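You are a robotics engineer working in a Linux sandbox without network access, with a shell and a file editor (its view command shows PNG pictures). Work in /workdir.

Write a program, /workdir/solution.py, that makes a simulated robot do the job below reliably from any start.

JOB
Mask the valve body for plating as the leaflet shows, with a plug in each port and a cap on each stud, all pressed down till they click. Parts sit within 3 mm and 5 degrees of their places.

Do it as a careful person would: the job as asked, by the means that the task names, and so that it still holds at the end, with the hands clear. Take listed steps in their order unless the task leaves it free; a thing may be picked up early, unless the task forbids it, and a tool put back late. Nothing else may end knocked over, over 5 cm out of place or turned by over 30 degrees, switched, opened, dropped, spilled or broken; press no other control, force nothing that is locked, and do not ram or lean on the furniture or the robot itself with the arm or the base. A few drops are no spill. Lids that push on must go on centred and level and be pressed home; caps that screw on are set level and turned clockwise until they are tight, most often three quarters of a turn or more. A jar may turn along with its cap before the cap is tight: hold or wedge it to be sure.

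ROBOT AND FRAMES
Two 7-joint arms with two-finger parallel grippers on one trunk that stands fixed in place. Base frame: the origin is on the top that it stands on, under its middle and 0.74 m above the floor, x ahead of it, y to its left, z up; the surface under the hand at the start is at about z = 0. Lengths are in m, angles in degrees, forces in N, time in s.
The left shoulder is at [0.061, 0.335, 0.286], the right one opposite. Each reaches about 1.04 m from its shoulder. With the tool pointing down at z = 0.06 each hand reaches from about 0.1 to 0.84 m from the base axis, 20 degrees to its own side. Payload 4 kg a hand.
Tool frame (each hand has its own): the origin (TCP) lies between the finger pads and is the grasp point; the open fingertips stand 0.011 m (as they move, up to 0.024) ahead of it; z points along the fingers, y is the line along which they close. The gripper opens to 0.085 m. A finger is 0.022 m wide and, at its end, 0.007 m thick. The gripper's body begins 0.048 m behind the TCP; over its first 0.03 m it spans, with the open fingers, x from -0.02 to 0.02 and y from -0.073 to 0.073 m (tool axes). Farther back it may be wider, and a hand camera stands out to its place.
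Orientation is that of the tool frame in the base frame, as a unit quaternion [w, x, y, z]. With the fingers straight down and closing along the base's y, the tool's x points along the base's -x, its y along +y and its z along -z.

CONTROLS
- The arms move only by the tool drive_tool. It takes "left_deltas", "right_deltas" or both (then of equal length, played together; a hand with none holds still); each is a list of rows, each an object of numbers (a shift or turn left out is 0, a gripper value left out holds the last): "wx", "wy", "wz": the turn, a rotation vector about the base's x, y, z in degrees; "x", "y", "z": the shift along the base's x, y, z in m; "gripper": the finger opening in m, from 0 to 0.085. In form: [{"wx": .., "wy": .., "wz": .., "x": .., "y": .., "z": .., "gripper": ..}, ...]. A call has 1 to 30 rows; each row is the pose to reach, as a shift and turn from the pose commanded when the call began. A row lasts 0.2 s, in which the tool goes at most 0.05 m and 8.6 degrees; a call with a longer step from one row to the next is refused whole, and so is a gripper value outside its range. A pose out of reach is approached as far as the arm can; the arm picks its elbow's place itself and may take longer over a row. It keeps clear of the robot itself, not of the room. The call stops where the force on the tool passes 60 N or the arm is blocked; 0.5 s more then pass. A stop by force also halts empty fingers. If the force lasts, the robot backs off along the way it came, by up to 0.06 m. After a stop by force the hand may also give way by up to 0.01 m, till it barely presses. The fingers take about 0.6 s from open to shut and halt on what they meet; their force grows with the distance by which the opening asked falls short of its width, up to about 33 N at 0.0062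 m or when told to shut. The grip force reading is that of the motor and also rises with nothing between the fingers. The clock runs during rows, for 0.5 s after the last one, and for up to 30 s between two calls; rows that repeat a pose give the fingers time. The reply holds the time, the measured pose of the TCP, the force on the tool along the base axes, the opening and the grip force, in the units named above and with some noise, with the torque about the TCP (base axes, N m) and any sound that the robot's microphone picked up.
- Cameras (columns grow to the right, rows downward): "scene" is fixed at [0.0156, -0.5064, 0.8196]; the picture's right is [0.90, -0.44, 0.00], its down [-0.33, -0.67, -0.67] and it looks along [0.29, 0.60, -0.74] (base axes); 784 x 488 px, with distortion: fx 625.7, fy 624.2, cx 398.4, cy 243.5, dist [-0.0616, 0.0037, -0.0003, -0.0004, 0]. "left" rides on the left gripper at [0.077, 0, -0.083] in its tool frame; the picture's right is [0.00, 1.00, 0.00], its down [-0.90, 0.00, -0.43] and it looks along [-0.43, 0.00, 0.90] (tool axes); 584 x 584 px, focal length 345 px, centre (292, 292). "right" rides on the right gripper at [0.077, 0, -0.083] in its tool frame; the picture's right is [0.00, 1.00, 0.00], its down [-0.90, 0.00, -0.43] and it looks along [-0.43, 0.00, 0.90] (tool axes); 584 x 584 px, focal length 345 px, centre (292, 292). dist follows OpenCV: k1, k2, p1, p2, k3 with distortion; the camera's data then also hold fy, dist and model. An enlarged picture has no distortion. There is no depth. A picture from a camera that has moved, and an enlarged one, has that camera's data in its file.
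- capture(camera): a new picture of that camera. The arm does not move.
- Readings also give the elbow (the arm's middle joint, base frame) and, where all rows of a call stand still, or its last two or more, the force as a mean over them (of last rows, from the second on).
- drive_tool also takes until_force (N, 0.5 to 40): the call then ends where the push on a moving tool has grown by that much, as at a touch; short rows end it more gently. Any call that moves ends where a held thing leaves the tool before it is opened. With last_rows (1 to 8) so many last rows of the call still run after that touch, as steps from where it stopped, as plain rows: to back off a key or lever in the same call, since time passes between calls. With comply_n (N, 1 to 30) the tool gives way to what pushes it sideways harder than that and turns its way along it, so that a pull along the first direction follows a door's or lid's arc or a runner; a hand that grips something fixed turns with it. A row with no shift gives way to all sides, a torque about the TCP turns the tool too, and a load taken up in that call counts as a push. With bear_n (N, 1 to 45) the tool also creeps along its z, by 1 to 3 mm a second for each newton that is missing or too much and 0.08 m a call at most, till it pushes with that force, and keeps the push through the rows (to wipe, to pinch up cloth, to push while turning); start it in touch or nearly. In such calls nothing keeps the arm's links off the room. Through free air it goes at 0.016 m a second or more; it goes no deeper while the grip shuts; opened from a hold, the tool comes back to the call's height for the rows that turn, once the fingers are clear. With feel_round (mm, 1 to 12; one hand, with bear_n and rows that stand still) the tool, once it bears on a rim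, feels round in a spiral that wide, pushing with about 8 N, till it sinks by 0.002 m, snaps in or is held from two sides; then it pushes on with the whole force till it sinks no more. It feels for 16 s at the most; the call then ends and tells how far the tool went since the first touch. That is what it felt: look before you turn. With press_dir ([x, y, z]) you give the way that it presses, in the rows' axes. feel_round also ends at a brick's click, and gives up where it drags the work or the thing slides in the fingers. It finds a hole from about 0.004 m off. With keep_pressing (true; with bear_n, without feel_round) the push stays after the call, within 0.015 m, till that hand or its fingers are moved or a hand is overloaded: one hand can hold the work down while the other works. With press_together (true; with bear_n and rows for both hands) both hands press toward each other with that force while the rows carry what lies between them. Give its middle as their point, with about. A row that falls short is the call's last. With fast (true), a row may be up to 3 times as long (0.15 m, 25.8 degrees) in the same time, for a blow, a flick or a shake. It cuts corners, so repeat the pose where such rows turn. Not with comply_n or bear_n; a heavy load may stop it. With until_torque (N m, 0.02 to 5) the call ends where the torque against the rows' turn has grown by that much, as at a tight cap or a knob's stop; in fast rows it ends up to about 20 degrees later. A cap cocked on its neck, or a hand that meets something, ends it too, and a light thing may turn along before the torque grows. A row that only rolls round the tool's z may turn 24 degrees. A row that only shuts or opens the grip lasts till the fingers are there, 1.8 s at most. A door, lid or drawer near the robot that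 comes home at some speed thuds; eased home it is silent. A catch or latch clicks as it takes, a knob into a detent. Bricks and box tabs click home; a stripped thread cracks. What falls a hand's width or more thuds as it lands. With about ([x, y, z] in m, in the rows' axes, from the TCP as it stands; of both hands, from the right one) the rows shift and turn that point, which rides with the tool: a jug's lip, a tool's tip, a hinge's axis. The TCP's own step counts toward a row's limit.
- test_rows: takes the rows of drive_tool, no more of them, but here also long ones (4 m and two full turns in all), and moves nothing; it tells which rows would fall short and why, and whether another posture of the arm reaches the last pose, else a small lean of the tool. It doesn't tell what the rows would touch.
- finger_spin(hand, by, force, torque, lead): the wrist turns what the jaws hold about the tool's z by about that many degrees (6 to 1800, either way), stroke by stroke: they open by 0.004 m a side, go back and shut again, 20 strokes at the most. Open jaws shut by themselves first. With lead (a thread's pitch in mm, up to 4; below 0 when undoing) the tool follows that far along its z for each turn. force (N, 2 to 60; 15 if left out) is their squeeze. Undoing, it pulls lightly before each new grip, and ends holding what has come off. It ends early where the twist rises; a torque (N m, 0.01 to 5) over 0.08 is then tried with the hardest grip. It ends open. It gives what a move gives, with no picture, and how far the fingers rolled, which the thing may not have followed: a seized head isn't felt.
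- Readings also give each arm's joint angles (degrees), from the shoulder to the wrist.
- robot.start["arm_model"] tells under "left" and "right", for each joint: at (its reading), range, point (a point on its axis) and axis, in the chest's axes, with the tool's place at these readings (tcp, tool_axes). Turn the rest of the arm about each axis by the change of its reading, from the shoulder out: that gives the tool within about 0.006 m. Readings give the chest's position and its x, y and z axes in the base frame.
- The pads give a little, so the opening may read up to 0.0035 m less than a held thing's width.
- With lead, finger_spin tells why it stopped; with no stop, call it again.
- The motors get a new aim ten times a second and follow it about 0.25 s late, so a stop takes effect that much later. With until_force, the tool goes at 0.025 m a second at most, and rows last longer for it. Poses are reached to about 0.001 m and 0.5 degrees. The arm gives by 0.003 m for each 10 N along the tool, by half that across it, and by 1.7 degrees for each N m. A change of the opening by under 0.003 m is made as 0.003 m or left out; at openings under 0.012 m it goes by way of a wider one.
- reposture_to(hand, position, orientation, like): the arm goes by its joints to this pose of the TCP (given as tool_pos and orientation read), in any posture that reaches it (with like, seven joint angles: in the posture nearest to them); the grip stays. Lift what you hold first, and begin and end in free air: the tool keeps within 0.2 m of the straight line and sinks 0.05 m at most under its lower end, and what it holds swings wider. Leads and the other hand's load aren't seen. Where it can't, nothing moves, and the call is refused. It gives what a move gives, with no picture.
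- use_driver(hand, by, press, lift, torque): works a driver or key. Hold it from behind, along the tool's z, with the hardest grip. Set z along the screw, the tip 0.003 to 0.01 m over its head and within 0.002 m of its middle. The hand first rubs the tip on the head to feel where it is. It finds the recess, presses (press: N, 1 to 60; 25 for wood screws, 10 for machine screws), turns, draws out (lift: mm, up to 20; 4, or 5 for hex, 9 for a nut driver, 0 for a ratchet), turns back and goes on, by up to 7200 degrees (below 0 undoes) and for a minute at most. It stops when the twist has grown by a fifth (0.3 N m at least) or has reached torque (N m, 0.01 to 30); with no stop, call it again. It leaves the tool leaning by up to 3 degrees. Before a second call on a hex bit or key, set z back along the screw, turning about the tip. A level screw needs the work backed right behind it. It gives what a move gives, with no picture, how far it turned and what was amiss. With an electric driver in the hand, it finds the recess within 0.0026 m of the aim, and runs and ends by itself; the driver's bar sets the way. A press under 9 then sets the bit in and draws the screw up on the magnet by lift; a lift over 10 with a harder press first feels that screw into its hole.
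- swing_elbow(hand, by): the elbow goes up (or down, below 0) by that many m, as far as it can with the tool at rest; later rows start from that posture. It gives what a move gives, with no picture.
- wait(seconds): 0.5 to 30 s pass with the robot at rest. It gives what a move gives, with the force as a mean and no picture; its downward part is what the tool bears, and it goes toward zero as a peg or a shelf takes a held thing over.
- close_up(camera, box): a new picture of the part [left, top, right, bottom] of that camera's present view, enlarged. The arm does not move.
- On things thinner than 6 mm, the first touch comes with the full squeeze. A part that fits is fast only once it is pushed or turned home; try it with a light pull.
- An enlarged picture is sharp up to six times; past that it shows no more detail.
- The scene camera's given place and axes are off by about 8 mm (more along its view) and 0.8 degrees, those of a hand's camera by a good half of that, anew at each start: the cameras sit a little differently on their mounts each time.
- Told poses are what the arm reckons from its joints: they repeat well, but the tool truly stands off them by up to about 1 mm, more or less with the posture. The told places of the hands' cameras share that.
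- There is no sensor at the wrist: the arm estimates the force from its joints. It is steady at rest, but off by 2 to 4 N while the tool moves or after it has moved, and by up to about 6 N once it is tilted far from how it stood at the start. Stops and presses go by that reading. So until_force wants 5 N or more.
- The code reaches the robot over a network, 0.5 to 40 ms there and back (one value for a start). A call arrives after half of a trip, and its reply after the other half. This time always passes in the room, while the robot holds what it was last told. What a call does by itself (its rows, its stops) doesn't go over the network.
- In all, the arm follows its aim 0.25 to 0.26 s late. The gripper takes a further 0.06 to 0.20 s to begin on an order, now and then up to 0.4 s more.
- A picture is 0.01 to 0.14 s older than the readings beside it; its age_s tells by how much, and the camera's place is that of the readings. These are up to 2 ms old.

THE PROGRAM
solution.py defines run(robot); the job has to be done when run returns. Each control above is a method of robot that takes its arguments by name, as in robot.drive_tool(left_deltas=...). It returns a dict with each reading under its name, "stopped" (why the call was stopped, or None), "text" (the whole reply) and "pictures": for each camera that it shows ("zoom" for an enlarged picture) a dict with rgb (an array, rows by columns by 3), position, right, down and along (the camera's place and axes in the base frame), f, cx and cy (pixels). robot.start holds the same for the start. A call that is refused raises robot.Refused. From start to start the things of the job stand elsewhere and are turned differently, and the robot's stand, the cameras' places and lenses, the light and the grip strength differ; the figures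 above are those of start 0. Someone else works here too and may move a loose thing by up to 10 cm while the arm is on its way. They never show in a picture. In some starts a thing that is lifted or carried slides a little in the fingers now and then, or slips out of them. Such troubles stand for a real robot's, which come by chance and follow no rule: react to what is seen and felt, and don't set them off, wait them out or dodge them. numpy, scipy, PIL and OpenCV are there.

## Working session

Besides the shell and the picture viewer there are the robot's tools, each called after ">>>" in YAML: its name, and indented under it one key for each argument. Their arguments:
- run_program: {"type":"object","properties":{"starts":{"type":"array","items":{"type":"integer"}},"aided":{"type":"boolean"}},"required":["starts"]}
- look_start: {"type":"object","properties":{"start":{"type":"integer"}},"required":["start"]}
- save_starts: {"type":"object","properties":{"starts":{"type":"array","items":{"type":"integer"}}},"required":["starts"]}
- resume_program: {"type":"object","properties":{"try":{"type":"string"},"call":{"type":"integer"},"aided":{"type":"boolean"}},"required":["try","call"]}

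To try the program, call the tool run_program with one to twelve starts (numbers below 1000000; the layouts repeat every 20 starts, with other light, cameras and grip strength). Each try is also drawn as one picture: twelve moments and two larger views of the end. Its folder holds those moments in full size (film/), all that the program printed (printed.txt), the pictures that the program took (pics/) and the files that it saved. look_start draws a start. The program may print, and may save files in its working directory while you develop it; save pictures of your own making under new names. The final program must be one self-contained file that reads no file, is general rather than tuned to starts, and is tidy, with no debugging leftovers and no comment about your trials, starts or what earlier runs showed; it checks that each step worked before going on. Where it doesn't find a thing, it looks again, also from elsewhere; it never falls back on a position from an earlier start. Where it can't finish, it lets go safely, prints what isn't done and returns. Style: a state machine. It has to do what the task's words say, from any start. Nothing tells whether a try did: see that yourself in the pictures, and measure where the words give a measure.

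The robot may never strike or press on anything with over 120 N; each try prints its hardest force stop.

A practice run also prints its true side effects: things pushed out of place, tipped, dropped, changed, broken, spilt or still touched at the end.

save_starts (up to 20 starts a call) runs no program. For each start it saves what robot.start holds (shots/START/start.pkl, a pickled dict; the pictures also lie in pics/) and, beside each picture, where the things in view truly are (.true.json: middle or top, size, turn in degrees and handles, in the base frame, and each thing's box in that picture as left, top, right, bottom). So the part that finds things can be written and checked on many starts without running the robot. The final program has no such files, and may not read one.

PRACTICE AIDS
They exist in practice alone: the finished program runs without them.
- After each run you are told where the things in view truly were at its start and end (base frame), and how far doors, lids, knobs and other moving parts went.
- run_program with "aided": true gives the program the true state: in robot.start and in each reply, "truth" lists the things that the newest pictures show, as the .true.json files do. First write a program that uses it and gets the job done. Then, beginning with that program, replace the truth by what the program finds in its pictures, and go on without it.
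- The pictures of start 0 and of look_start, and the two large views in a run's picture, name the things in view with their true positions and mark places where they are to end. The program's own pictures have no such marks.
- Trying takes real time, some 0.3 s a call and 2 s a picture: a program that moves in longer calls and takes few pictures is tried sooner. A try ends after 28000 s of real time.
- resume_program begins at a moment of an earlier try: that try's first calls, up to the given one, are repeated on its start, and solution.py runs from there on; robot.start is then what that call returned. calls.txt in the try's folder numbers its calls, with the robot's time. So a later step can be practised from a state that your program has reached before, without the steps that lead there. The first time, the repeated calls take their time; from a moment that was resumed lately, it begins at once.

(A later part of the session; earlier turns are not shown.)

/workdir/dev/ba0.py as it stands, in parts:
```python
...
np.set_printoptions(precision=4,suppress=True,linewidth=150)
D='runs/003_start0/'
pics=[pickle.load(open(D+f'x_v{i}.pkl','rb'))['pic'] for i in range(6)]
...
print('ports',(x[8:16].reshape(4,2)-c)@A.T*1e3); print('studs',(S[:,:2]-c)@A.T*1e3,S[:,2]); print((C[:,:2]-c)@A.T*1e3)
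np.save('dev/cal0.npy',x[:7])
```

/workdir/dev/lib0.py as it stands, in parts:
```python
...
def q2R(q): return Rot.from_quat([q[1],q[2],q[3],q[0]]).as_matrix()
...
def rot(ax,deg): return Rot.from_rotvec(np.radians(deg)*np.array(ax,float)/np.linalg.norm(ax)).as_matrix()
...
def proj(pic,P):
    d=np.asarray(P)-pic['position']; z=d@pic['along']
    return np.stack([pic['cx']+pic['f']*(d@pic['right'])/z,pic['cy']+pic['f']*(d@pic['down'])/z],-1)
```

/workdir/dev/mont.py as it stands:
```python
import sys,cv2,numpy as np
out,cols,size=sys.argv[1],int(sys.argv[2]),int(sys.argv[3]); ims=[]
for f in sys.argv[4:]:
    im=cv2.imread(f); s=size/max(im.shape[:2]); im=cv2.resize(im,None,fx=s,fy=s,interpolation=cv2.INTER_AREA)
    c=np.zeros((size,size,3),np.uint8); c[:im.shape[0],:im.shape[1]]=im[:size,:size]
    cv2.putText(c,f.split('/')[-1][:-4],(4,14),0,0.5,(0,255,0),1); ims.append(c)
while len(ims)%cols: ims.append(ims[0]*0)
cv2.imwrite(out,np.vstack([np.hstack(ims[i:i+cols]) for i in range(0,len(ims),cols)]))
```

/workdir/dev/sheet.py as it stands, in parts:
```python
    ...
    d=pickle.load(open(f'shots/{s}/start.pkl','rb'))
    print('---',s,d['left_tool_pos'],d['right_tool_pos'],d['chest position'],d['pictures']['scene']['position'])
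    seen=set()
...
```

```bash
cd /workdir
cat > dev/ik.py <<'E'
import sys; sys.path.insert(0,'dev')
from lib0 import *
from scipy.optimize import least_squares
np.set_printoptions(precision=3,suppress=True,linewidth=170)
st=pickle.load(open('shots/0/start.pkl','rb')); CH=np.array(st['chest position'])
def fk(h,q):
    m=st['arm_model'][h]; R=np.eye(3); t=np.zeros(3); pts=[]; axs=[]
    for a,p,d in zip(m['axis'],m['point'],np.radians(np.array(q)-m['at'])):
        a=np.array(a);p=np.array(p); pts.append(R@p+t+CH); axs.append(R@a)
        K=np.array([[0,-a[2],a[1]],[a[2],0,-a[0]],[-a[1],a[0],0]]); Ri=np.eye(3)+np.sin(d)*K+(1-np.cos(d))*K@K
        t=t+R@(p-Ri@p); R=R@Ri
    return R@m['tcp']+t+CH,R@np.array(m['tool_axes']).T,np.array(pts),np.array(axs)
def ik(h,p,R,q0,j3=-80):
    q=np.array(q0,float)
    for it in range(60):
        P,Q,pts,axs=fk(h,q); e=np.r_[p-P,0.3*Rot.from_matrix(R@Q.T).as_rotvec(),0.05*np.radians(j3-q[2])]
        if np.linalg.norm(e)<1e-4: break
        J=np.vstack([np.cross(axs,P-pts).T,0.3*axs.T,0.05*np.eye(7)[2]])
        d=np.linalg.solve(J.T@J+1e-5*np.eye(7),J.T@e); q+=np.degrees(d)*min(1,0.4/max(1e-9,abs(d).max()))
    q=(q+180)%360-180
    return q,np.linalg.norm(e),pts
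def frame(z,x):
    z=np.array(z,float); z/=np.linalg.norm(z); x=np.array(x,float); x-=z*(x@z); x/=np.linalg.norm(x)
    return np.c_[x,np.cross(z,x),z]
if __name__=='__main__':
  out=[]
  for x in (0.27,0.33):
   for y in (-0.08,0,0.08):
    for tb in (25,45,60):
     for az in (-60,-40,-20,0,20,40):
      for lean in (-25,0,25):
        H=np.array([x,y,0.17]); W=rot([0,0,1],az)@rot([0,1,0],lean)
        zb=W@[0,np.sin(np.radians(tb)),-np.cos(np.radians(tb))]; za=W@[0,-np.cos(np.radians(tb)),-np.sin(np.radians(tb))]
        RA=frame(za,zb); RB=frame(zb,W@[-1,0,0])
        qa,ea,pa=ik('left',H-za*0.015,RA,[-10,50,-80,110,50,60,120],-85); qb,eb,pb=ik('right',H-zb*0.04,RB,[-30,50,-80,110,50,50,90],-85)
        qc,ec,pc=ik('right',H-zb*0.12,RB,qb,-85)
        m=min(min(175-abs(q[6]),(145-q[3])*2,117-abs(q[5]),abs(q[5])) for q in(qa,qb,qc))
        if max(ea,eb,ec)<1e-3: out.append((m,x,y,tb,az,lean,qa,qb,pa[3],pb[3],pa[5],pb[5]))
  out.sort(key=lambda o:-o[0])
  for o in out[:14]: print(round(o[0]),o[1:6],o[6].round(),o[7].round(),'elb',o[8].round(2),o[9].round(2),'wr',o[10].round(2),o[11].round(2))
E
python3 dev/ik.py
```

```text
51 (0.33, 0.08, 25, -40, 0) [-37.  84. -85. 102.  20.  65. -95.] [  7.  44. -85. 115.  73.  59.  18.] elb [0.39 0.59 0.33] [ 0.35 -0.31  0.59] wr [0.52 0.31 0.31] [ 0.24 -0.03  0.49]
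47 (0.27, 0.08, 25, -40, 0) [-40.  83. -85. 114.  21.  56. -98.] [ 13.  39. -85. 119.  72.  59.   8.] elb [0.37 0.61 0.34] [ 0.32 -0.28  0.62] wr [0.46 0.31 0.31] [ 0.18 -0.03  0.49]
47 (0.33, 0.08, 25, -20, 25) [ -43.   86.  -85.  110.   21.   55. -126.] [-12.  57. -85. 105.  41.  47.  75.] elb [0.36 0.62 0.32] [ 0.4  -0.41  0.52] wr [0.49 0.34 0.29] [ 0.41 -0.1   0.46]
44 (0.33, 0, 25, -20, 25) [ -32.   86.  -85.  108.   24.   46. -131.] [-25.  53. -85. 112.  31.  46.  88.] elb [0.41 0.56 0.32] [ 0.36 -0.48  0.54] wr [0.49 0.26 0.29] [ 0.41 -0.18  0.46]
41 (0.33, 0.08, 25, -20, 0) [ -49.   83.  -85.  120.   26.   41. -108.] [ -1.  44. -85. 114.  65.  50.  48.] elb [0.33 0.65 0.34] [ 0.35 -0.35  0.59] wr [0.43 0.36 0.31] [ 0.28 -0.06  0.49]
41 (0.27, 0.08, 25, -60, 0) [-26.  85. -85.  99.  20.  76. -90.] [ 24.  44. -85. 114.  73.  75. -16.] elb [0.43 0.53 0.33] [ 0.33 -0.22  0.59] wr [0.52 0.23 0.31] [0.14 0.01 0.49]
39 (0.27, 0.08, 25, -20, 25) [ -46.   86.  -85.  121.   24.   47. -130.] [-11.  52. -85. 114.  41.  39.  68.] elb [0.34 0.64 0.32] [ 0.38 -0.4   0.55] wr [0.43 0.34 0.29] [ 0.35 -0.1   0.46]
39 (0.33, -0.08, 25, -20, 25) [ -21.   86.  -85.  104.   26.   40. -136.] [-40.  50. -85. 116.  23.  48. 103.] elb [0.45 0.49 0.32] [ 0.3  -0.54  0.56] wr [0.49 0.18 0.29] [ 0.41 -0.26  0.46]
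37 (0.27, 0, 25, -20, 25) [ -33.   86.  -85.  120.   28.   37. -137.] [-26.  46. -85. 121.  26.  37.  87.] elb [0.4  0.57 0.32] [ 0.32 -0.47  0.58] wr [0.43 0.26 0.29] [ 0.35 -0.18  0.46]
35 (0.33, 0.08, 25, -40, 25) [ -30.   87.  -85.   92.   19.   77. -117.] [-13.  50. -85. 117.  57.  35.  38.] elb [0.42 0.55 0.32] [ 0.37 -0.41  0.56] wr [0.56 0.27 0.29] [ 0.34 -0.12  0.46]
31 (0.33, 0.08, 25, -60, 0) [-23.  85. -85.  86.  20.  86. -87.] [ 17.  47. -85. 111.  76.  74.  -7.] elb [0.44 0.51 0.33] [ 0.35 -0.25  0.58] wr [0.58 0.23 0.31] [0.2  0.01 0.49]
31 (0.33, 0.08, 25, 0, 25) [ -54.   86.  -85.  127.   33.   31. -144.] [ -6.  63. -85.  92.  35.  63.  99.] elb [0.3  0.67 0.32] [ 0.43 -0.38  0.48] wr [0.39 0.37 0.29] [ 0.46 -0.07  0.46]
31 (0.33, -0.08, 25, -40, 25) [  -9.   87.  -85.   83.   19.   68. -121.] [-47.  39. -85. 128.  18.  31.  90.] elb [0.47 0.41 0.31] [ 0.23 -0.53  0.61] wr [0.56 0.11 0.29] [ 0.34 -0.28  0.46]
30 (0.33, 0, 25, -40, -25) [-33.  86. -85. 111.  25.  43. -79.] [ 22.  44. -85. 123.  78.  87.   5.] elb [0.41 0.57 0.32] [ 0.33 -0.23  0.59] wr [0.47 0.26 0.29] [ 0.13 -0.03  0.46]
```

```bash
cd /workdir/runs/003_start0; python3 -c "
import cv2,numpy as np
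def grid(im,s=3):
    im=(255*(im/255.)**0.55).astype(np.uint8)
    return cv2.resize(im,None,fx=s,fy=s,interpolation=cv2.INTER_CUBIC)
a=grid(cv2.imread('x_mast0.png')[0:200,300:500]); b=grid(cv2.imread('x_mast1.png')[0:200,140:340]); c=grid(cv2.imread('../002_start0/x_valve.png')[0:200,320:520])
d=grid(cv2.imread('x_ho0.png')[130:330,250:584],2.5); e=grid(cv2.imread('x_ho1s.png')[0:488,0:784],1)
bot=np.zeros((500,1800,3),np.uint8); bot[:d.shape[0],:d.shape[1]]=d; bot[:488,900:900+784]=e
cv2.imwrite('/workdir/dev/a.png',np.vstack([np.hstack([a,b,c]),bot]))
"
```

```text
(no output)
```

View /workdir/dev/a.png

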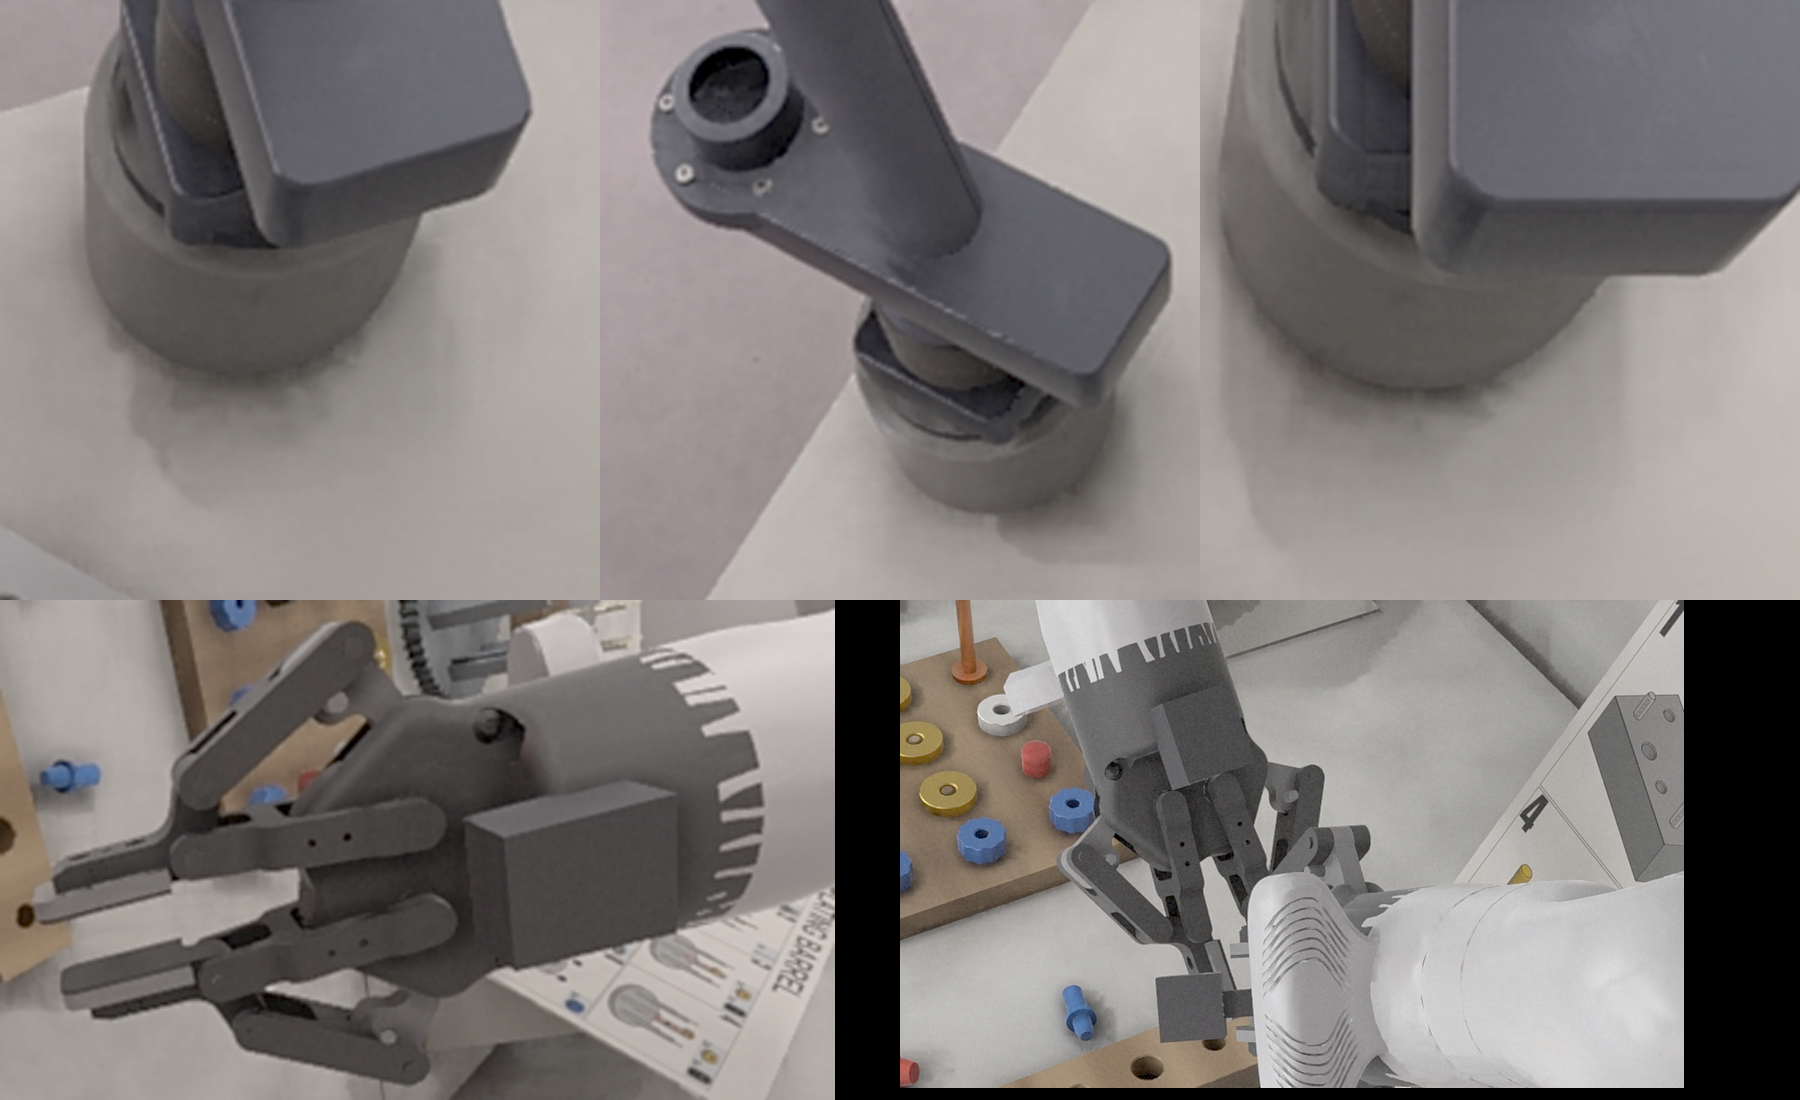

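```bash
cd /workdir; cat > dev/geo0.py <<'E'
import sys; sys.path.insert(0,'dev')
from lib0 import *
from scipy.optimize import least_squares
np.set_printoptions(precision=4,suppress=True,linewidth=150)
D='runs/003_start0/'
cal=np.load('dev/cal0.npy'); cal[2]-=0.0042
def corr(pic,c):
    R=np.c_[pic['right'],pic['down'],pic['along']]; U,_,Vt=np.linalg.svd(R); R=U@Vt
    R2=R@Rot.from_rotvec(c[3:6]).as_matrix()
    return dict(pic,position=pic['position']+R@c[:3],right=R2[:,0],down=R2[:,1],along=R2[:,2])
def L(n,c=cal): 
    d=pickle.load(open(D+f'x_{n}.pkl','rb')); return dict(corr(d['pic'],c),r=d['r'])
def back(pic,uv,z):
    uv=np.array(uv,float)
    d=pic['along']+((uv[...,0:1]-pic['cx'])*pic['right']+(uv[...,1:2]-pic['cy'])*pic['down'])/pic['f']
    return pic['position']+d*(z-pic['position'][2])/d[...,2:3]
def tri(ps,uvs):
    s=least_squares(lambda P:np.concatenate([proj(p,P)-u for p,u in zip(ps,uvs)]),back(ps[0],uvs[0],0.1)); return s.x,abs(s.fun).max()
m0,m1,v=L('mast0'),L('mast1'),L('../002_start0/x_valve'.replace('../002_start0/x_','')) if 0 else None
v=corr(pickle.load(open('runs/002_start0/x_valve.pkl','rb'))['pic'],cal)
def U(a,b,c): return [np.array(a)/3+[300,0],(np.array(b)-[600,0])/3+[140,0],(np.array(c)-[1200,0])/3+[320,0]]
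print('plate corner R top',tri([m0,m1,v],U((285,180),(1090,372),(1475,195))))
print('plate corner L top',tri([m0,m1],U((527,110),(1168,255),(0,0))))
print('plate corner R bot',tri([m0,m1,v],U((275,243),(1088,403),(1445,268))))
print('foot',back(m0,np.array([255,375])/3+[300,0],0),back(v,np.array([220,388])/3+[320,0],0),back(m1,np.array([400,512])/3+[140,0],0))
print('pole',back(m1,np.array([350,255])/3+[140,0],0.135),back(m1,np.array([380,210])/3+[140,0],0.135))
h=L('ho0'); s=L('ho1s',np.zeros(6)); p=np.array(h['r']['left_tool_pos']); R=q2R(h['r']['left_orientation'])
for a,b in [((503,838),(1177,785)),((675,795),(1158,705)),((678,925),(1237,690)),((515,965),(1255,765))]:
    P,e=tri([h,s],[(np.array(a)-[0,600])/2.5+[250,130],np.array(b)-[900,600]]); print('box',(P-p)@R,e)
# part profiles
def contour(pic,kind):
    f=pic['rgb'].astype(np.float32); r,g,b=f[...,0],f[...,1],f[...,2]
    idx={'red':(r-g)/(r+g+20),'blue':(b-r)/(b+r+20),'cap':(g-b)/(g+b+20)}[kind]
    idx=cv2.GaussianBlur(idx,(0,0),0.8); hi=np.median(idx[270:310,270:310]); lo=np.median(idx)
    big=cv2.resize(idx,None,fx=3,fy=3,interpolation=cv2.INTER_LINEAR)
    c=max(cv2.findContours((big>lo+0.45*(hi-lo)).astype(np.uint8),cv2.RETR_EXTERNAL,cv2.CHAIN_APPROX_NONE)[0],key=len)[:,0]
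    return (c[::6]+0.5)/3
A=np.linspace(0,2*np.pi,48,endpoint=False)
def sd(pic,pts,o,u,pieces):
    e1=np.cross(u,[0,0,1.]); e1/=np.linalg.norm(e1); e2=np.cross(u,e1); ring=np.outer(np.cos(A),e1)+np.outer(np.sin(A),e2); out=[]
    for pc in pieces:
        uv=np.vstack([proj(pic,o+s*1e-3*u+r*1e-3*ring) for s,r in pc]); hl=uv[cv2.convexHull(uv.astype(np.float32),returnPoints=False)[:,0]]
        t=np.roll(hl,-1,0)-hl; n=np.c_[t[:,1],-t[:,0]]; n/=np.linalg.norm(n,axis=1)[:,None]+1e-12
        out.append((pts@n.T-(hl*n).sum(1)).max(1))
    return np.min(out,0)
for kind,c,az,el,q0 in [('red',[0.331,-0.006,0.01],117,-14,[5,8,7.5,15,18,11.5,6,41,1]),('blue',[0.414,-0.065,0.008],-42,-7,[3,8,5,15,18,9,6,41,1]),('cap',[0.342,-0.066,0.009],67,0,[8.5,28,1])]:
    ps=[L(kind+'0'),L(kind+'1')]; cs=[contour(p,kind) for p in ps]
    def pcs(q):
        if kind=='cap': return [[(0,q[0]),(q[1]-q[2],q[0]),(q[1],q[0]-q[2])]]
        return [[(0,q[0]),(q[1],q[2]),(q[3],q[2])],[(q[3],q[5]),(q[4],q[5])],[(q[4],q[6]),(q[7]-q[8],q[6]),(q[7],q[6]-q[8])]]
    def ax(x): return np.array([np.cos(x[3])*np.cos(x[4]),np.sin(x[3])*np.cos(x[4]),np.sin(x[4])])
    def res(x): return np.concatenate([sd(p,k,x[:3]*1e-3,ax(x),pcs(x[5:])) for p,k in zip(ps,cs)])
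    x=np.r_[0,0,0,np.radians([az,el]),q0]; x[:3]=np.array(c)*1e3-ax(x)*20
    for _ in range(2): s=least_squares(res,x,loss='soft_l1',f_scale=1,diff_step=None,x_scale=np.r_[1,1,1,.03,.03,np.ones(len(q0))]); x=s.x
    print(kind,'origin',x[:3].round(2),'az el',np.degrees(x[3:5]).round(1),'shape',x[5:].round(2),'res',np.median(abs(s.fun)).round(2),np.percentile(abs(s.fun),95).round(2))
E
python3 dev/geo0.py
```

```text
plate corner R top (array([ 0.072 , -0.0221,  0.1085]), np.float64(3.0106725618900327))
plate corner L top (array([0.0736, 0.0229, 0.1118]), np.float64(1.6373444480286423))
plate corner R bot (array([ 0.0664, -0.018 ,  0.082 ]), np.float64(2.6841270392063166))
foot [ 0.0479 -0.0069  0.    ] [0.0483 0.0027 0.    ] [ 0.0257 -0.0374  0.    ]
pole [ 0.0264 -0.0227  0.135 ] [ 0.0267 -0.0065  0.135 ]Traceback (most recent call last):
  File "/workdir/dev/geo0.py", line 27, in <module>
    h=L('ho0'); s=L('ho1s',np.zeros(6)); p=np.array(h['r']['left_tool_pos']); R=q2R(h['r']['left_orientation'])
                                                    ~~~~~~^^^^^^^^^^^^^^^^^
KeyError: 'left_tool_pos'
```

```bash
cd /workdir; python3 - <<'E'
import pickle
d=pickle.load(open('runs/003_start0/x_ho0.pkl','rb')); print({k:(v if k!='truth' else '') for k,v in d['r'].items()})
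d=pickle.load(open('runs/003_start0/x_red0.pkl','rb')); print({k:(v if k!='truth' else '') for k,v in d['r'].items()})
E
sed -i "s|p=np.array(h\['r'\]\['left_tool_pos'\]); R=q2R(h\['r'\]\['left_orientation'\])|l=L('ho0l',np.zeros(6)); R=np.c_[l['right'],l['down'],l['along']]@np.array([[0,1,0],[-.9033,0,-.429],[-.429,0,.9033]]); p=l['position']-R@[.077,0,-.083]|" dev/geo0.py; python3 dev/geo0.py | tail -7
```

```text
{'stopped': None, 'text': 'taken', 'taken': '', 'truth': ''}
{'stopped': None, 'text': '4.87 times; it has an f, cx and cy of its own', '4.87 times; it has an f, cx and cy of its own': '', 'truth': ''}
box [-0.0114 -0.0177 -0.0936] 20.763329025135192
box [-0.0286 -0.0206 -0.1284] 20.137857077932665
box [-0.0455  0.0082 -0.1218] 15.496714069874912
box [-0.0352  0.0103 -0.0887] 18.378349808625444
red origin [336.67 -24.24  13.76] az el [107.6 -13.2] shape [ 6.1   7.01  7.69 14.75 17.2  11.51  5.86 41.45  1.  ] res 0.38 3.92
blue origin [402.31 -46.6    9.67] az el [-54.8  -7.2] shape [ 3.61  7.04  5.17 14.1  17.17  8.99  5.74 41.06  0.61] res 0.49 2.34
cap origin [333.72 -76.56   6.01] az el [53.6  1.6] shape [ 8.45 28.04  0.86] res 0.63 3.94
```

```bash
cd /workdir
cat > dev/motion0.py <<'E'
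import numpy as np, cv2, json
from scipy.spatial.transform import Rotation
SIDE={"left":1,"right":-1}
DOWN=np.diag([-1.,1,-1]); UP=np.array([0,0,1.])
CAMERA_PLACE=np.array([0.077,0,-0.083])
def turn(v): return Rotation.from_rotvec(v,degrees=True).as_matrix()
def unit(v): return np.asarray(v,float)/np.linalg.norm(v)
def frame(z,x):
    z=unit(z); x=unit(np.asarray(x,float)-z*np.dot(x,z)); return np.c_[x,np.cross(z,x),z]
def orient(yaw,lean=(0,0,0)): return turn(lean)@turn([0,0,yaw])@DOWN
def yaw_and_lean(R):
    c=np.cross(-UP,R[:,2]); s=np.linalg.norm(c)
    lean=c*np.degrees(np.arctan2(s,-R[2,2]))/max(s,1e-9)
    M=turn(-lean)@R@DOWN
    return np.degrees(np.arctan2(M[1,0],M[0,0])),lean
def nearest(a,to): return to+(a-to+180)%360-180
class Hand:
    def __init__(s,rig,name): s.rig,s.name,s.side=rig,name,SIDE[name]
    def read(s,k): return s.rig.last[f"{s.name}_{k}"]
    @property
    def pose(s):
        w,x,y,z=s.read("orientation"); return np.array(s.read("tool_pos")),Rotation.from_quat([x,y,z,w]).as_matrix()
    def easy_yaw(s,pose):
        w=pose[0]-0.31*pose[1][:,2]-[0.06,0.333*s.side,0]
        return np.degrees(np.arctan2(w[1],w[0]))+130*s.side
    def path(s,ways,step,astep):
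        p,R=s.pose; yaw,lean=yaw_and_lean(R); yaw=nearest(yaw,s.easy_yaw((p,R))-s.side*s.read("joint angles")[6]); out=[]
        for q,Q in ways:
            y2,l2=yaw_and_lean(Q); y2=nearest(y2,s.easy_yaw((q,Q)))
            n=int(max(1,np.ceil(np.linalg.norm(q-p)/step),np.ceil(np.linalg.norm([*(l2-lean),y2-yaw])/astep)))
            out+=[(p+(q-p)*k/n,orient(yaw+(y2-yaw)*k/n,lean+(l2-lean)*k/n)) for k in range(1,n+1)]
            p,yaw,lean=np.array(q,float),y2,l2
        return out
    def rows(s,poses,base=None):
        p,R=base or s.pose
        return [dict(zip(("x","y","z","wx","wy","wz"),map(float,[*(q-p),*Rotation.from_matrix(Q@R.T).as_rotvec(degrees=True)]))) for q,Q in poses]
    def test(s,*ways):
        return s.rig.robot.test_rows(**{s.name+"_deltas":s.rows(s.path(ways,0.15,30))})["text"]
    def go(s,*ways,grip=None,hold=1,**kw):
        poses=s.path(ways,0.04,7); poses+=poses[-1:]*hold; base=None
        for i in range(0,len(poses),30):
            rows=s.rows(poses[i:i+30],base)
            if grip is not None: rows[0]["gripper"]=grip
            s.rig.last=s.rig.robot.drive_tool(**{s.name+"_deltas":rows},**kw)
            t=s.rig.last["text"]
            if s.rig.last["stopped"] or "out of reach" in t:
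                print("SHORT",s.name,s.rig.last["stopped"],[l for l in t.split("\n") if "reach" in l]); return False
            base=poses[i:i+30][-1]
        return True
class Rig:
    def __init__(s,robot):
        s.robot,s.last=robot,robot.start; s.hands={n:Hand(s,n) for n in SIDE}
def proj(pic,P):
    d=np.asarray(P)-pic['position']; z=d@pic['along']
    return np.stack([pic['cx']+pic['f']*(d@pic['right'])/z,pic['cy']+pic['f']*(d@pic['down'])/z],-1)
def told(pose):
    p,R=pose; return dict(position=p+R@CAMERA_PLACE,right=R[:,1],down=R@[-0.9033,0,-0.429],along=R@[-0.429,0,0.9033],f=345.2,cx=292,cy=292)
E
cat dev/motion0.py > solution.py; cat >> solution.py <<'E'
def run(robot):
    rig=Rig(robot); L,Rr=rig.hands["left"],rig.hands["right"]
    truth={t['name']:t for t in robot.start['truth']}
    V=np.array(truth['valve body']['centre']); V[2]=0.042
    def st(h,tag): print(tag,h.name,'t',rig.last['t'],'q',h.read('joint angles'),'elbow',h.read('elbow'))
    def park(h,y=0.0): 
        h.go((np.array([0.24,h.side*max(0.45,h.side*y+0.47),0.36]),orient(h.side*40))); st(h,'park')
    order=sorted(rig.hands.values(),key=lambda h:-h.side*h.pose[0][1])
    for h in order: park(h)
    allt={}
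    for h in order:
        o=L if h is Rr else Rr
        park(o,V[1])
        for cam in ([0.30,0.17*h.side,0.44],[0.13,0.19*h.side,0.42]):
            R=orient(0,[0,25.4,0]); h.go((np.array(cam)-R@CAMERA_PLACE,R)); st(h,'survey')
            r=robot.capture(camera=h.name)
            for t in r['truth']: allt[(t['name'],tuple(t['centre']))]=t
        mid=h.easy_yaw((V,DOWN))
        for dy,tilt,dist in [(-110,25,0.2),(-100,0,0.2),(-30,0,0.24),(40,0,0.2)]:
            for extra in (0,0.04,0.08):
                yaw=mid+h.side*dy
                R=turn([0,0,yaw])@turn([0,tilt,0])@DOWN
                ray=R@unit([-0.3 if tilt==0 else -0.4,0,0.95]); pose=(V-ray*(dist+extra)-R@CAMERA_PLACE,R)
                t=h.test(pose)
                if t=='every row is in reach': break
                print('TEST',h.name,dy,extra,t[:330])
            else: continue
            h.go(pose); st(h,f'cal{dy}')
            w=150*0.2/(dist+extra); u=np.clip(proj(told(h.pose),V),w,584-w)
            robot.close_up(camera=h.name,box=[int(b) for b in (u[0]-w,u[1]-w,u[0]+w,u[1]+w)])
        h.go((np.array([0.27,0.2*h.side,0.33]),orient(h.side*40)))
        park(h)
    json.dump(list(allt.values()),open('truth.json','w'))
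E
```

```text
(no output)
```

>>> run_program:
  starts: [17,13]
  aided: true

```text
start 17: the program ran to its end; ended at 59 s after 41 calls; force stops 0; side effects: none; picture: runs/004_start17/film.png
truly, at the start (base frame, m): valve body middle [0.229, -0.295, 0.032], turned -180.0 degrees; large masking plug middle [0.227, 0.273, 0.01], turned -124.0 degrees; large masking plug middle [0.125, 0.004, 0.01], turned -122.0 degrees; small masking plug middle [0.18, 0.078, 0.008], turned -40.0 degrees; small masking plug middle [0.209, 0.014, 0.008], turned -4.0 degrees; masking cap middle [0.276, 0.039, 0.009], turned -31.0 degrees; masking cap middle [0.342, -0.212, 0.009], turned 165.0 degrees; masking cap middle [0.2, -0.024, 0.009], turned 24.0 degrees; masking leaflet middle [0.518, 0.056, 0.133], turned -100.0 degrees; red plug middle [0.32, -0.403, 0.007], turned 90.0 degrees; orange plug middle [0.24, -0.433, 0.007], turned 90.0 degrees; cap board middle [0.23, -0.17, 0.012], turned -90.0 degrees
truly, at the end (base frame, m): valve body middle [0.229, -0.295, 0.032], turned -180.0 degrees; large masking plug middle [0.227, 0.273, 0.01], turned -124.0 degrees; large masking plug middle [0.125, 0.004, 0.01], turned -122.0 degrees; small masking plug middle [0.18, 0.078, 0.008], turned -40.0 degrees; small masking plug middle [0.209, 0.014, 0.008], turned -4.0 degrees; masking cap middle [0.276, 0.039, 0.009], turned -31.0 degrees; masking cap middle [0.342, -0.212, 0.009], turned 165.0 degrees; masking cap middle [0.2, -0.024, 0.009], turned 24.0 degrees; contact rod middle [0.317, 0.524, 0.074], turned -90.0 degrees; spacer middle [0.193, 0.468, 0.026], turned -90.0 degrees; contact disc middle [0.255, 0.468, 0.022], turned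 -90.0 degrees; spacer middle [0.193, 0.524, 0.026], turned -90.0 degrees; spacer middle [0.193, 0.412, 0.026], turned -90.0 degrees; contact disc middle [0.255, 0.524, 0.022], turned -90.0 degrees; contact disc middle [0.255, 0.412, 0.022], turned -90.0 degrees; rod cap middle [0.317, 0.412, 0.028], turned -90.0 degrees
park right t 10.5 q [13.3, -17.0, 36.0, 107.8, 10.1, 86.2, 160.9] elbow [-0.054, -0.3641, 0.689]
park left t 14.4 q [36.4, -24.6, 46.6, 108.1, 17.5, 89.4, 147.5] elbow [-0.073, 0.4369, 0.6701]
park left t 15.3 q [35.6, -24.4, 42.5, 109.0, 16.1, 89.5, 143.8] elbow [-0.074, 0.4349, 0.6709]
survey right t 17.8 q [30.5, 18.3, 12.8, 85.7, -11.6, 100.9, 162.7] elbow [0.1781, -0.2669, 0.6849]
survey right t 19.6 q [36.1, -2.8, 5.7, 114.1, -12.4, 90.7, 151.9] elbow [0.0471, -0.346, 0.7057]
cal-110 right t 21.7 q [4.1, 22.6, 2.9, 122.9, -5.7, 59.2, 175.4] elbow [0.2221, -0.324, 0.6738]
cal-100 right t 23.3 q [7.1, -0.9, -1.6, 142.7, -0.3, 38.2, 154.4] elbow [0.0539, -0.3362, 0.7071]
cal-30 right t 26.3 q [1.6, -9.1, -6.7, 139.3, -1.4, 49.8, 85.4] elbow [-0.007, -0.337, 0.7009]
cal40 right t 30.4 q [-76.9, -18.3, -66.1, 144.9, -23.6, 45.5, 51.5] elbow [0.02, -0.198, 0.6828]
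park right t 37.0 q [-28.4, -11.7, 7.1, 107.0, 1.7, 84.9, 175.3] elbow [-0.017, -0.294, 0.6979]
park right t 40.0 q [71.8, -42.3, 93.8, 70.6, 43.2, 102.2, 174.2] elbow [-0.0159, -0.599, 0.6011]
survey left t 42.5 q [45.3, 19.8, 34.0, 86.2, -15.6, 102.5, 169.5] elbow [0.1671, 0.2311, 0.6801]
survey left t 44.3 q [56.4, -3.5, 24.1, 114.5, -11.4, 90.5, 149.8] elbow [0.052, 0.353, 0.7057]
TEST left -110 0 left hand would fall short: row 4 (row 4: joint 6 at its end (1 is at the shoulder); short by 0.092 m and 10.0 degrees; no clear posture reaches the last pose from here; it does with the tool turned by [-25.0, -17.0, 0.0] degrees about the base axes)
TEST left -110 0.04 left hand would fall short: row 4 (row 4: joint 6 at its end (1 is at the shoulder); short by 0.104 m and 10.0 degrees; no clear posture reaches the last pose from here)
TEST left -110 0.08 left hand would fall short: row 4 (row 4: joint 6 at its end (1 is at the shoulder); short by 0.119 m and 12.0 degrees; no clear posture reaches the last pose from here)
cal-100 left t 48.0 q [78.2, 57.2, 13.5, 43.1, -11.8, 80.7, 156.0] elbow [0.1379, -0.016, 0.5117]
cal-30 left t 50.8 q [83.4, 53.5, 26.3, 46.0, -21.0, 83.9, 90.5] elbow [0.105, -0.0071, 0.5339]
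cal40 left t 53.8 q [90.0, 55.2, 40.3, 55.4, -32.7, 79.1, 27.7] elbow [0.0668, -0.018, 0.522]
park left t 59.4 q [75.2, -47.8, 43.8, 107.9, 32.5, 107.5, 108.5] elbow [-0.0119, 0.63, 0.5719]

start 13: the program ran to its end; ended at 53 s after 41 calls; force stops 0; side effects: none; picture: runs/004_start13/film.png
truly, at the start (base frame, m): valve body middle [0.159, -0.003, 0.032], turned 151.0 degrees; large masking plug middle [0.286, 0.057, 0.01], turned -59.0 degrees; large masking plug middle [0.349, -0.036, 0.01], turned 126.0 degrees; small masking plug middle [0.136, 0.252, 0.009], turned -179.0 degrees; small masking plug middle [0.245, 0.246, 0.009], turned -92.0 degrees; masking cap middle [0.132, -0.153, 0.009], turned 132.0 degrees; masking cap middle [0.303, -0.043, 0.009], turned -46.0 degrees; masking cap middle [0.352, -0.18, 0.009], turned 61.0 degrees; masking leaflet middle [0.51, -0.065, 0.133], turned -83.0 degrees; thumb nut middle [0.317, 0.356, 0.026], turned -90.0 degrees; rod cap middle [0.317, 0.412, 0.028], turned -90.0 degrees; contact rod middle [0.317, 0.524, 0.074], turned -90.0 degrees; bearing bush middle [0.317, 0.468, 0.017], turned -90.0 degrees; thumb nut middle [0.255, 0.356, 0.026], turned -90.0 degrees; cap board middle [0.23, -0.17, 0.012], turned -90.0 degrees; contact disc middle [0.255, 0.412, 0.022], turned -90.0 degrees
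truly, at the end (base frame, m): valve body middle [0.159, -0.003, 0.032], turned 151.0 degrees; large masking plug middle [0.286, 0.057, 0.01], turned -59.0 degrees; large masking plug middle [0.349, -0.036, 0.01], turned 126.0 degrees; small masking plug middle [0.136, 0.252, 0.009], turned -179.0 degrees; small masking plug middle [0.245, 0.246, 0.009], turned -92.0 degrees; masking cap middle [0.132, -0.153, 0.009], turned 132.0 degrees; masking cap middle [0.303, -0.043, 0.009], turned -46.0 degrees; masking cap middle [0.352, -0.18, 0.009], turned 61.0 degrees; contact rod middle [0.317, 0.524, 0.074], turned -90.0 degrees; spacer middle [0.193, 0.468, 0.026], turned -90.0 degrees; contact disc middle [0.255, 0.468, 0.022], turned -90.0 degrees; spacer middle [0.193, 0.412, 0.026], turned -90.0 degrees; spacer middle [0.193, 0.524, 0.026], turned -90.0 degrees; contact disc middle [0.255, 0.412, 0.022], turned -90.0 degrees; contact disc middle [0.255, 0.524, 0.022], turned -90.0 degrees; rod cap middle [0.317, 0.412, 0.028], turned -90.0 degrees
park left t 10.5 q [13.4, -17.1, 36.4, 107.7, 9.8, 86.3, 161.0] elbow [-0.0548, 0.3639, 0.6891]
park right t 13.3 q [-8.3, -13.7, 22.2, 107.5, 5.1, 85.1, 169.4] elbow [-0.0368, -0.322, 0.695]
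park right t 14.3 q [-8.3, -13.2, 22.6, 107.1, 5.1, 85.2, 169.8] elbow [-0.034, -0.3219, 0.696]
survey left t 16.8 q [30.6, 18.2, 12.8, 85.8, -11.5, 100.9, 163.2] elbow [0.1769, 0.2669, 0.6848]
survey left t 18.5 q [36.2, -2.7, 5.7, 114.0, -12.3, 90.7, 151.6] elbow [0.048, 0.3458, 0.7059]
cal-110 left t 21.2 q [62.0, 39.9, -8.0, 88.8, -1.2, 75.6, 165.0] elbow [0.1911, 0.0951, 0.609]
cal-100 left t 22.8 q [66.8, 19.7, -5.7, 115.5, 2.0, 45.0, 150.0] elbow [0.1198, 0.2021, 0.6821]
cal-30 left t 25.8 q [79.8, 14.0, 8.7, 115.0, -2.4, 51.3, 83.7] elbow [0.083, 0.2299, 0.6941]
cal40 left t 28.8 q [90.2, 16.6, 21.9, 121.4, -9.3, 43.8, 21.1] elbow [0.0651, 0.207, 0.688]
park left t 33.5 q [68.4, -43.2, 46.3, 108.2, 30.4, 102.8, 116.2] elbow [-0.038, 0.598, 0.5963]
park left t 34.4 q [68.6, -43.0, 46.0, 108.1, 30.3, 102.9, 116.3] elbow [-0.036, 0.5971, 0.597]
survey right t 36.8 q [16.7, 18.7, -6.5, 85.1, -7.8, 100.1, 157.4] elbow [0.1897, -0.296, 0.6851]
survey right t 38.5 q [18.7, -2.4, -11.1, 113.6, -12.6, 90.9, 152.5] elbow [0.044, -0.3409, 0.7058]
cal-110 right t 41.1 q [50.6, 42.4, -26.1, 89.2, 8.5, 76.0, 155.1] elbow [0.2431, -0.116, 0.599]
cal-100 right t 42.7 q [52.7, 20.9, -24.7, 116.0, 12.4, 45.4, 138.8] elbow [0.1538, -0.2159, 0.6797]
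cal-30 right t 45.7 q [64.2, 13.9, -9.8, 115.4, 3.3, 51.1, 77.3] elbow [0.1088, -0.2419, 0.694]
cal40 right t 48.5 q [73.8, 15.6, 1.8, 122.1, -0.8, 42.4, 12.2] elbow [0.0969, -0.2228, 0.691]
park right t 53.1 q [50.3, -31.7, 48.8, 108.1, 23.2, 93.8, 135.5] elbow [-0.0731, -0.5018, 0.6461]
```

```bash
cd /workdir/runs; ls 004_start17/pics 004_start13/pics | tr '\n' ' '; python3 /workdir/dev/mont.py /workdir/dev/a.png 4 480 $(ls 004_start17/pics/*_{left,right}.png 004_start13/pics/*_{left,right}.png | grep -v 000_)
```

```text
004_start13/pics: 000_left.json 000_left.png 000_right.json 000_right.png 000_scene.json 000_scene.png 008_left.json 008_left.png 011_left.json 011_left.png 014_zoom.json 014_zoom.png 017_zoom.json 017_zoom.png 021_zoom.json 021_zoom.png 024_zoom.json 024_zoom.png 031_right.json 031_right.png 033_right.json 033_right.png 036_zoom.json 036_zoom.png 040_zoom.json 040_zoom.png 043_zoom.json 043_zoom.png 047_zoom.json 047_zoom.png  004_start17/pics: 000_left.json 000_left.png 000_right.json 000_right.png 000_scene.json 000_scene.png 008_right.json 008_right.png 011_right.json 011_right.png 014_zoom.json 014_zoom.png 017_zoom.json 017_zoom.png 021_zoom.json 021_zoom.png 024_zoom.json 024_zoom.png 031_left.json 031_left.png 033_left.json 033_left.png 040_zoom.json 040_zoom.png 043_zoom.json 043_zoom.png 047_zoom.json 047_zoom.png 
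```

View /workdir/dev/a.png

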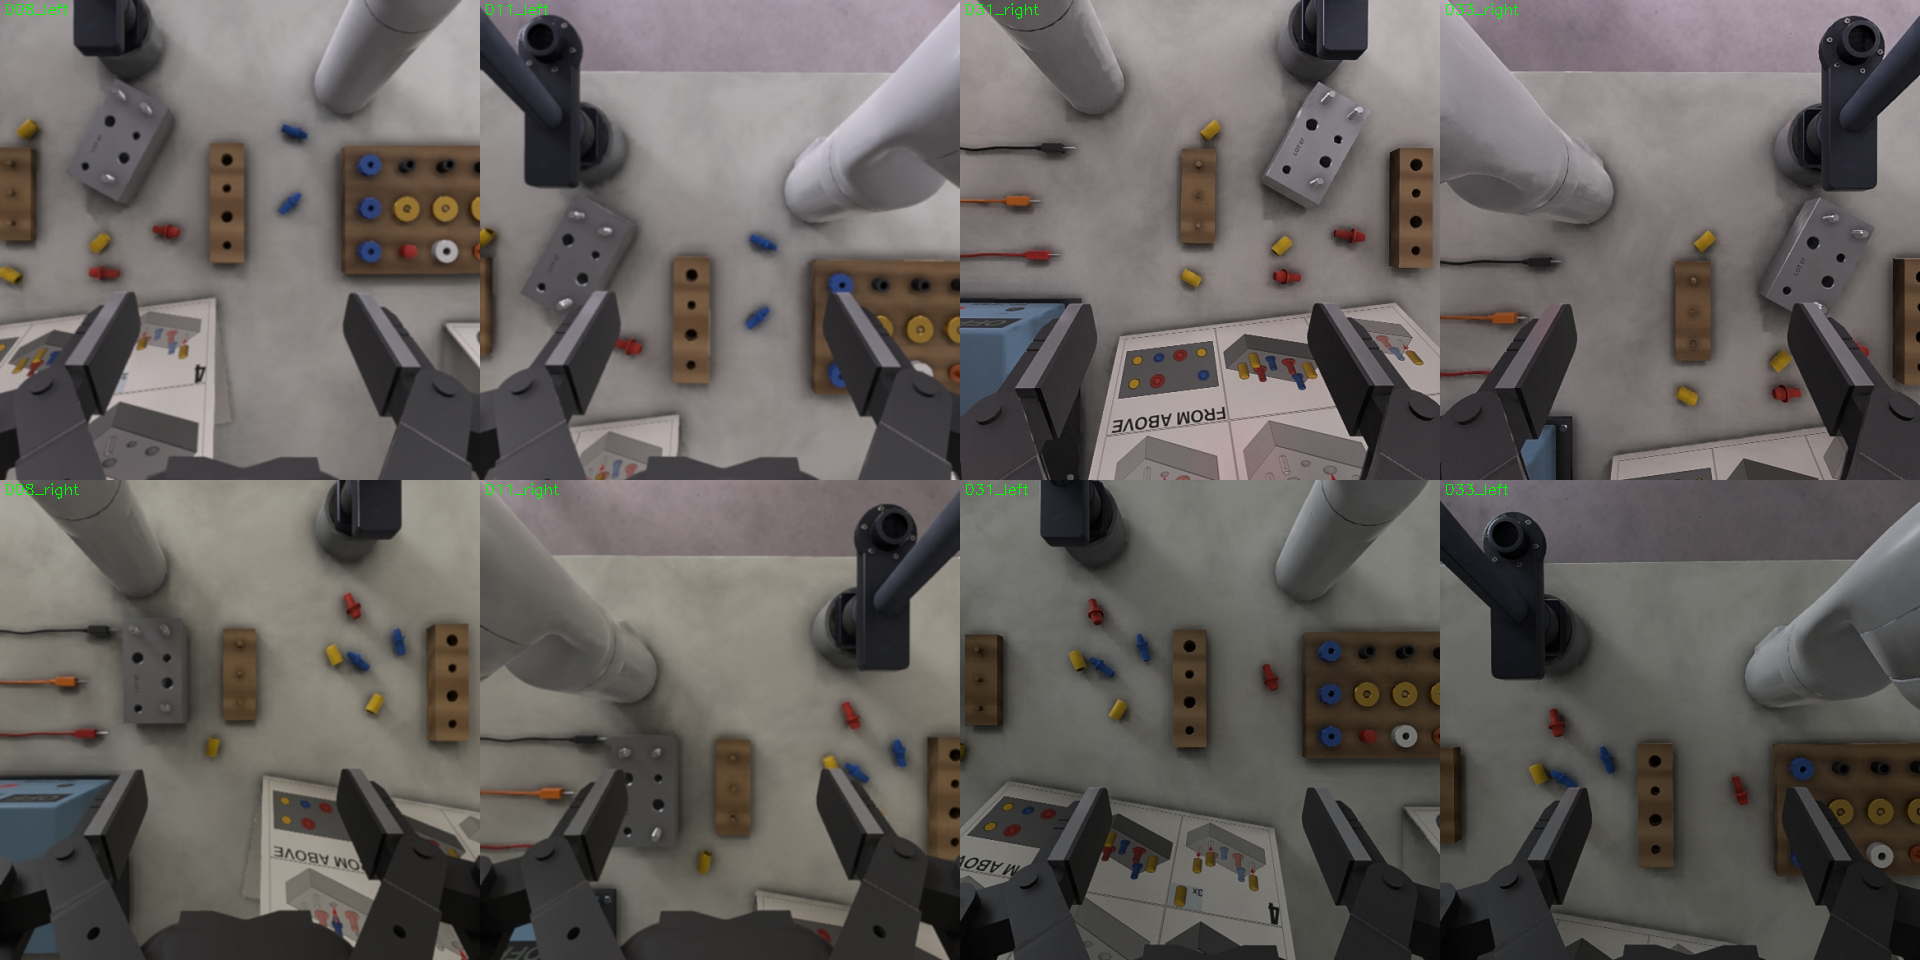

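```bash
cd /workdir
sed -i 's/+130\*s.side/+180*s.side/' dev/motion0.py
cat dev/motion0.py > solution.py; cat >> solution.py <<'E'
def run(robot):
    rig=Rig(robot); L,Rr=rig.hands["left"],rig.hands["right"]; log=open('log.txt','w')
    truth={t['name']:t for t in robot.start['truth']}
    V=np.array(truth['valve body']['centre']); V[2]=0.042
    def st(h,tag): print(tag,h.name,'t',rig.last['t'],'p',h.read('tool_pos'),'q',h.read('joint angles'),'elbow',h.read('elbow'),file=log,flush=True)
    def park(h): 
        p=np.array([0.22,h.side*0.62,0.36]); R=orient(h.easy_yaw((p,DOWN)))
        h.go((p,R)); st(h,'park')
        if abs(h.read('joint angles')[2])>15:
            x,y,z,w=Rotation.from_matrix(R).as_quat()
            try: rig.last=robot.reposture_to(hand=h.name,position=list(map(float,p)),orientation=list(map(float,(w,x,y,z))),like=[-60,0,0,93,0,87,0])
            except robot.Refused as e: print('REFUSED',e)
            st(h,'reposture')
    order=sorted(rig.hands.values(),key=lambda h:-h.side*h.pose[0][1])
    for h in order:
        p,R=h.pose; h.go((np.array([min(p[0],0.42),p[1],0.36]),R)); park(h)
    allt={}
    for h in order:
        for cam in ([0.33,0.15*h.side,0.45],[0.13,0.19*h.side,0.42]):
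            R=orient(0,[0,25.4,0]); h.go((np.array(cam)-R@CAMERA_PLACE,R)); st(h,'survey')
            r=robot.capture(camera=h.name)
            for t in r['truth']: allt[(t['name'],tuple(t['centre']))]=t
        mid=h.easy_yaw((V,DOWN))
        for dy,tilt,dist in [(-90,25,0.2),(-90,0,0.2),(0,0,0.25),(90,0,0.2)]:
            for extra in (0,0.04,0.08):
                yaw=mid+h.side*dy
                R=turn([0,0,yaw])@turn([0,tilt,0])@DOWN
                ray=R@unit([-0.3 if tilt==0 else -0.4,0,0.95]); pose=(V-ray*(dist+extra)-R@CAMERA_PLACE,R)
                t=h.test(pose)
                if t=='every row is in reach': break
                print('TEST',h.name,dy,extra,t[:330],file=log)
            else: continue
            h.go(pose); st(h,f'cal{dy}')
            w=150*0.2/(dist+extra); u=np.clip(proj(told(h.pose),V),w,584-w)
            robot.close_up(camera=h.name,box=[int(b) for b in (u[0]-w,u[1]-w,u[0]+w,u[1]+w)])
        park(h)
    json.dump(list(allt.values()),open('truth.json','w'))
E
```

```text
(no output)
```

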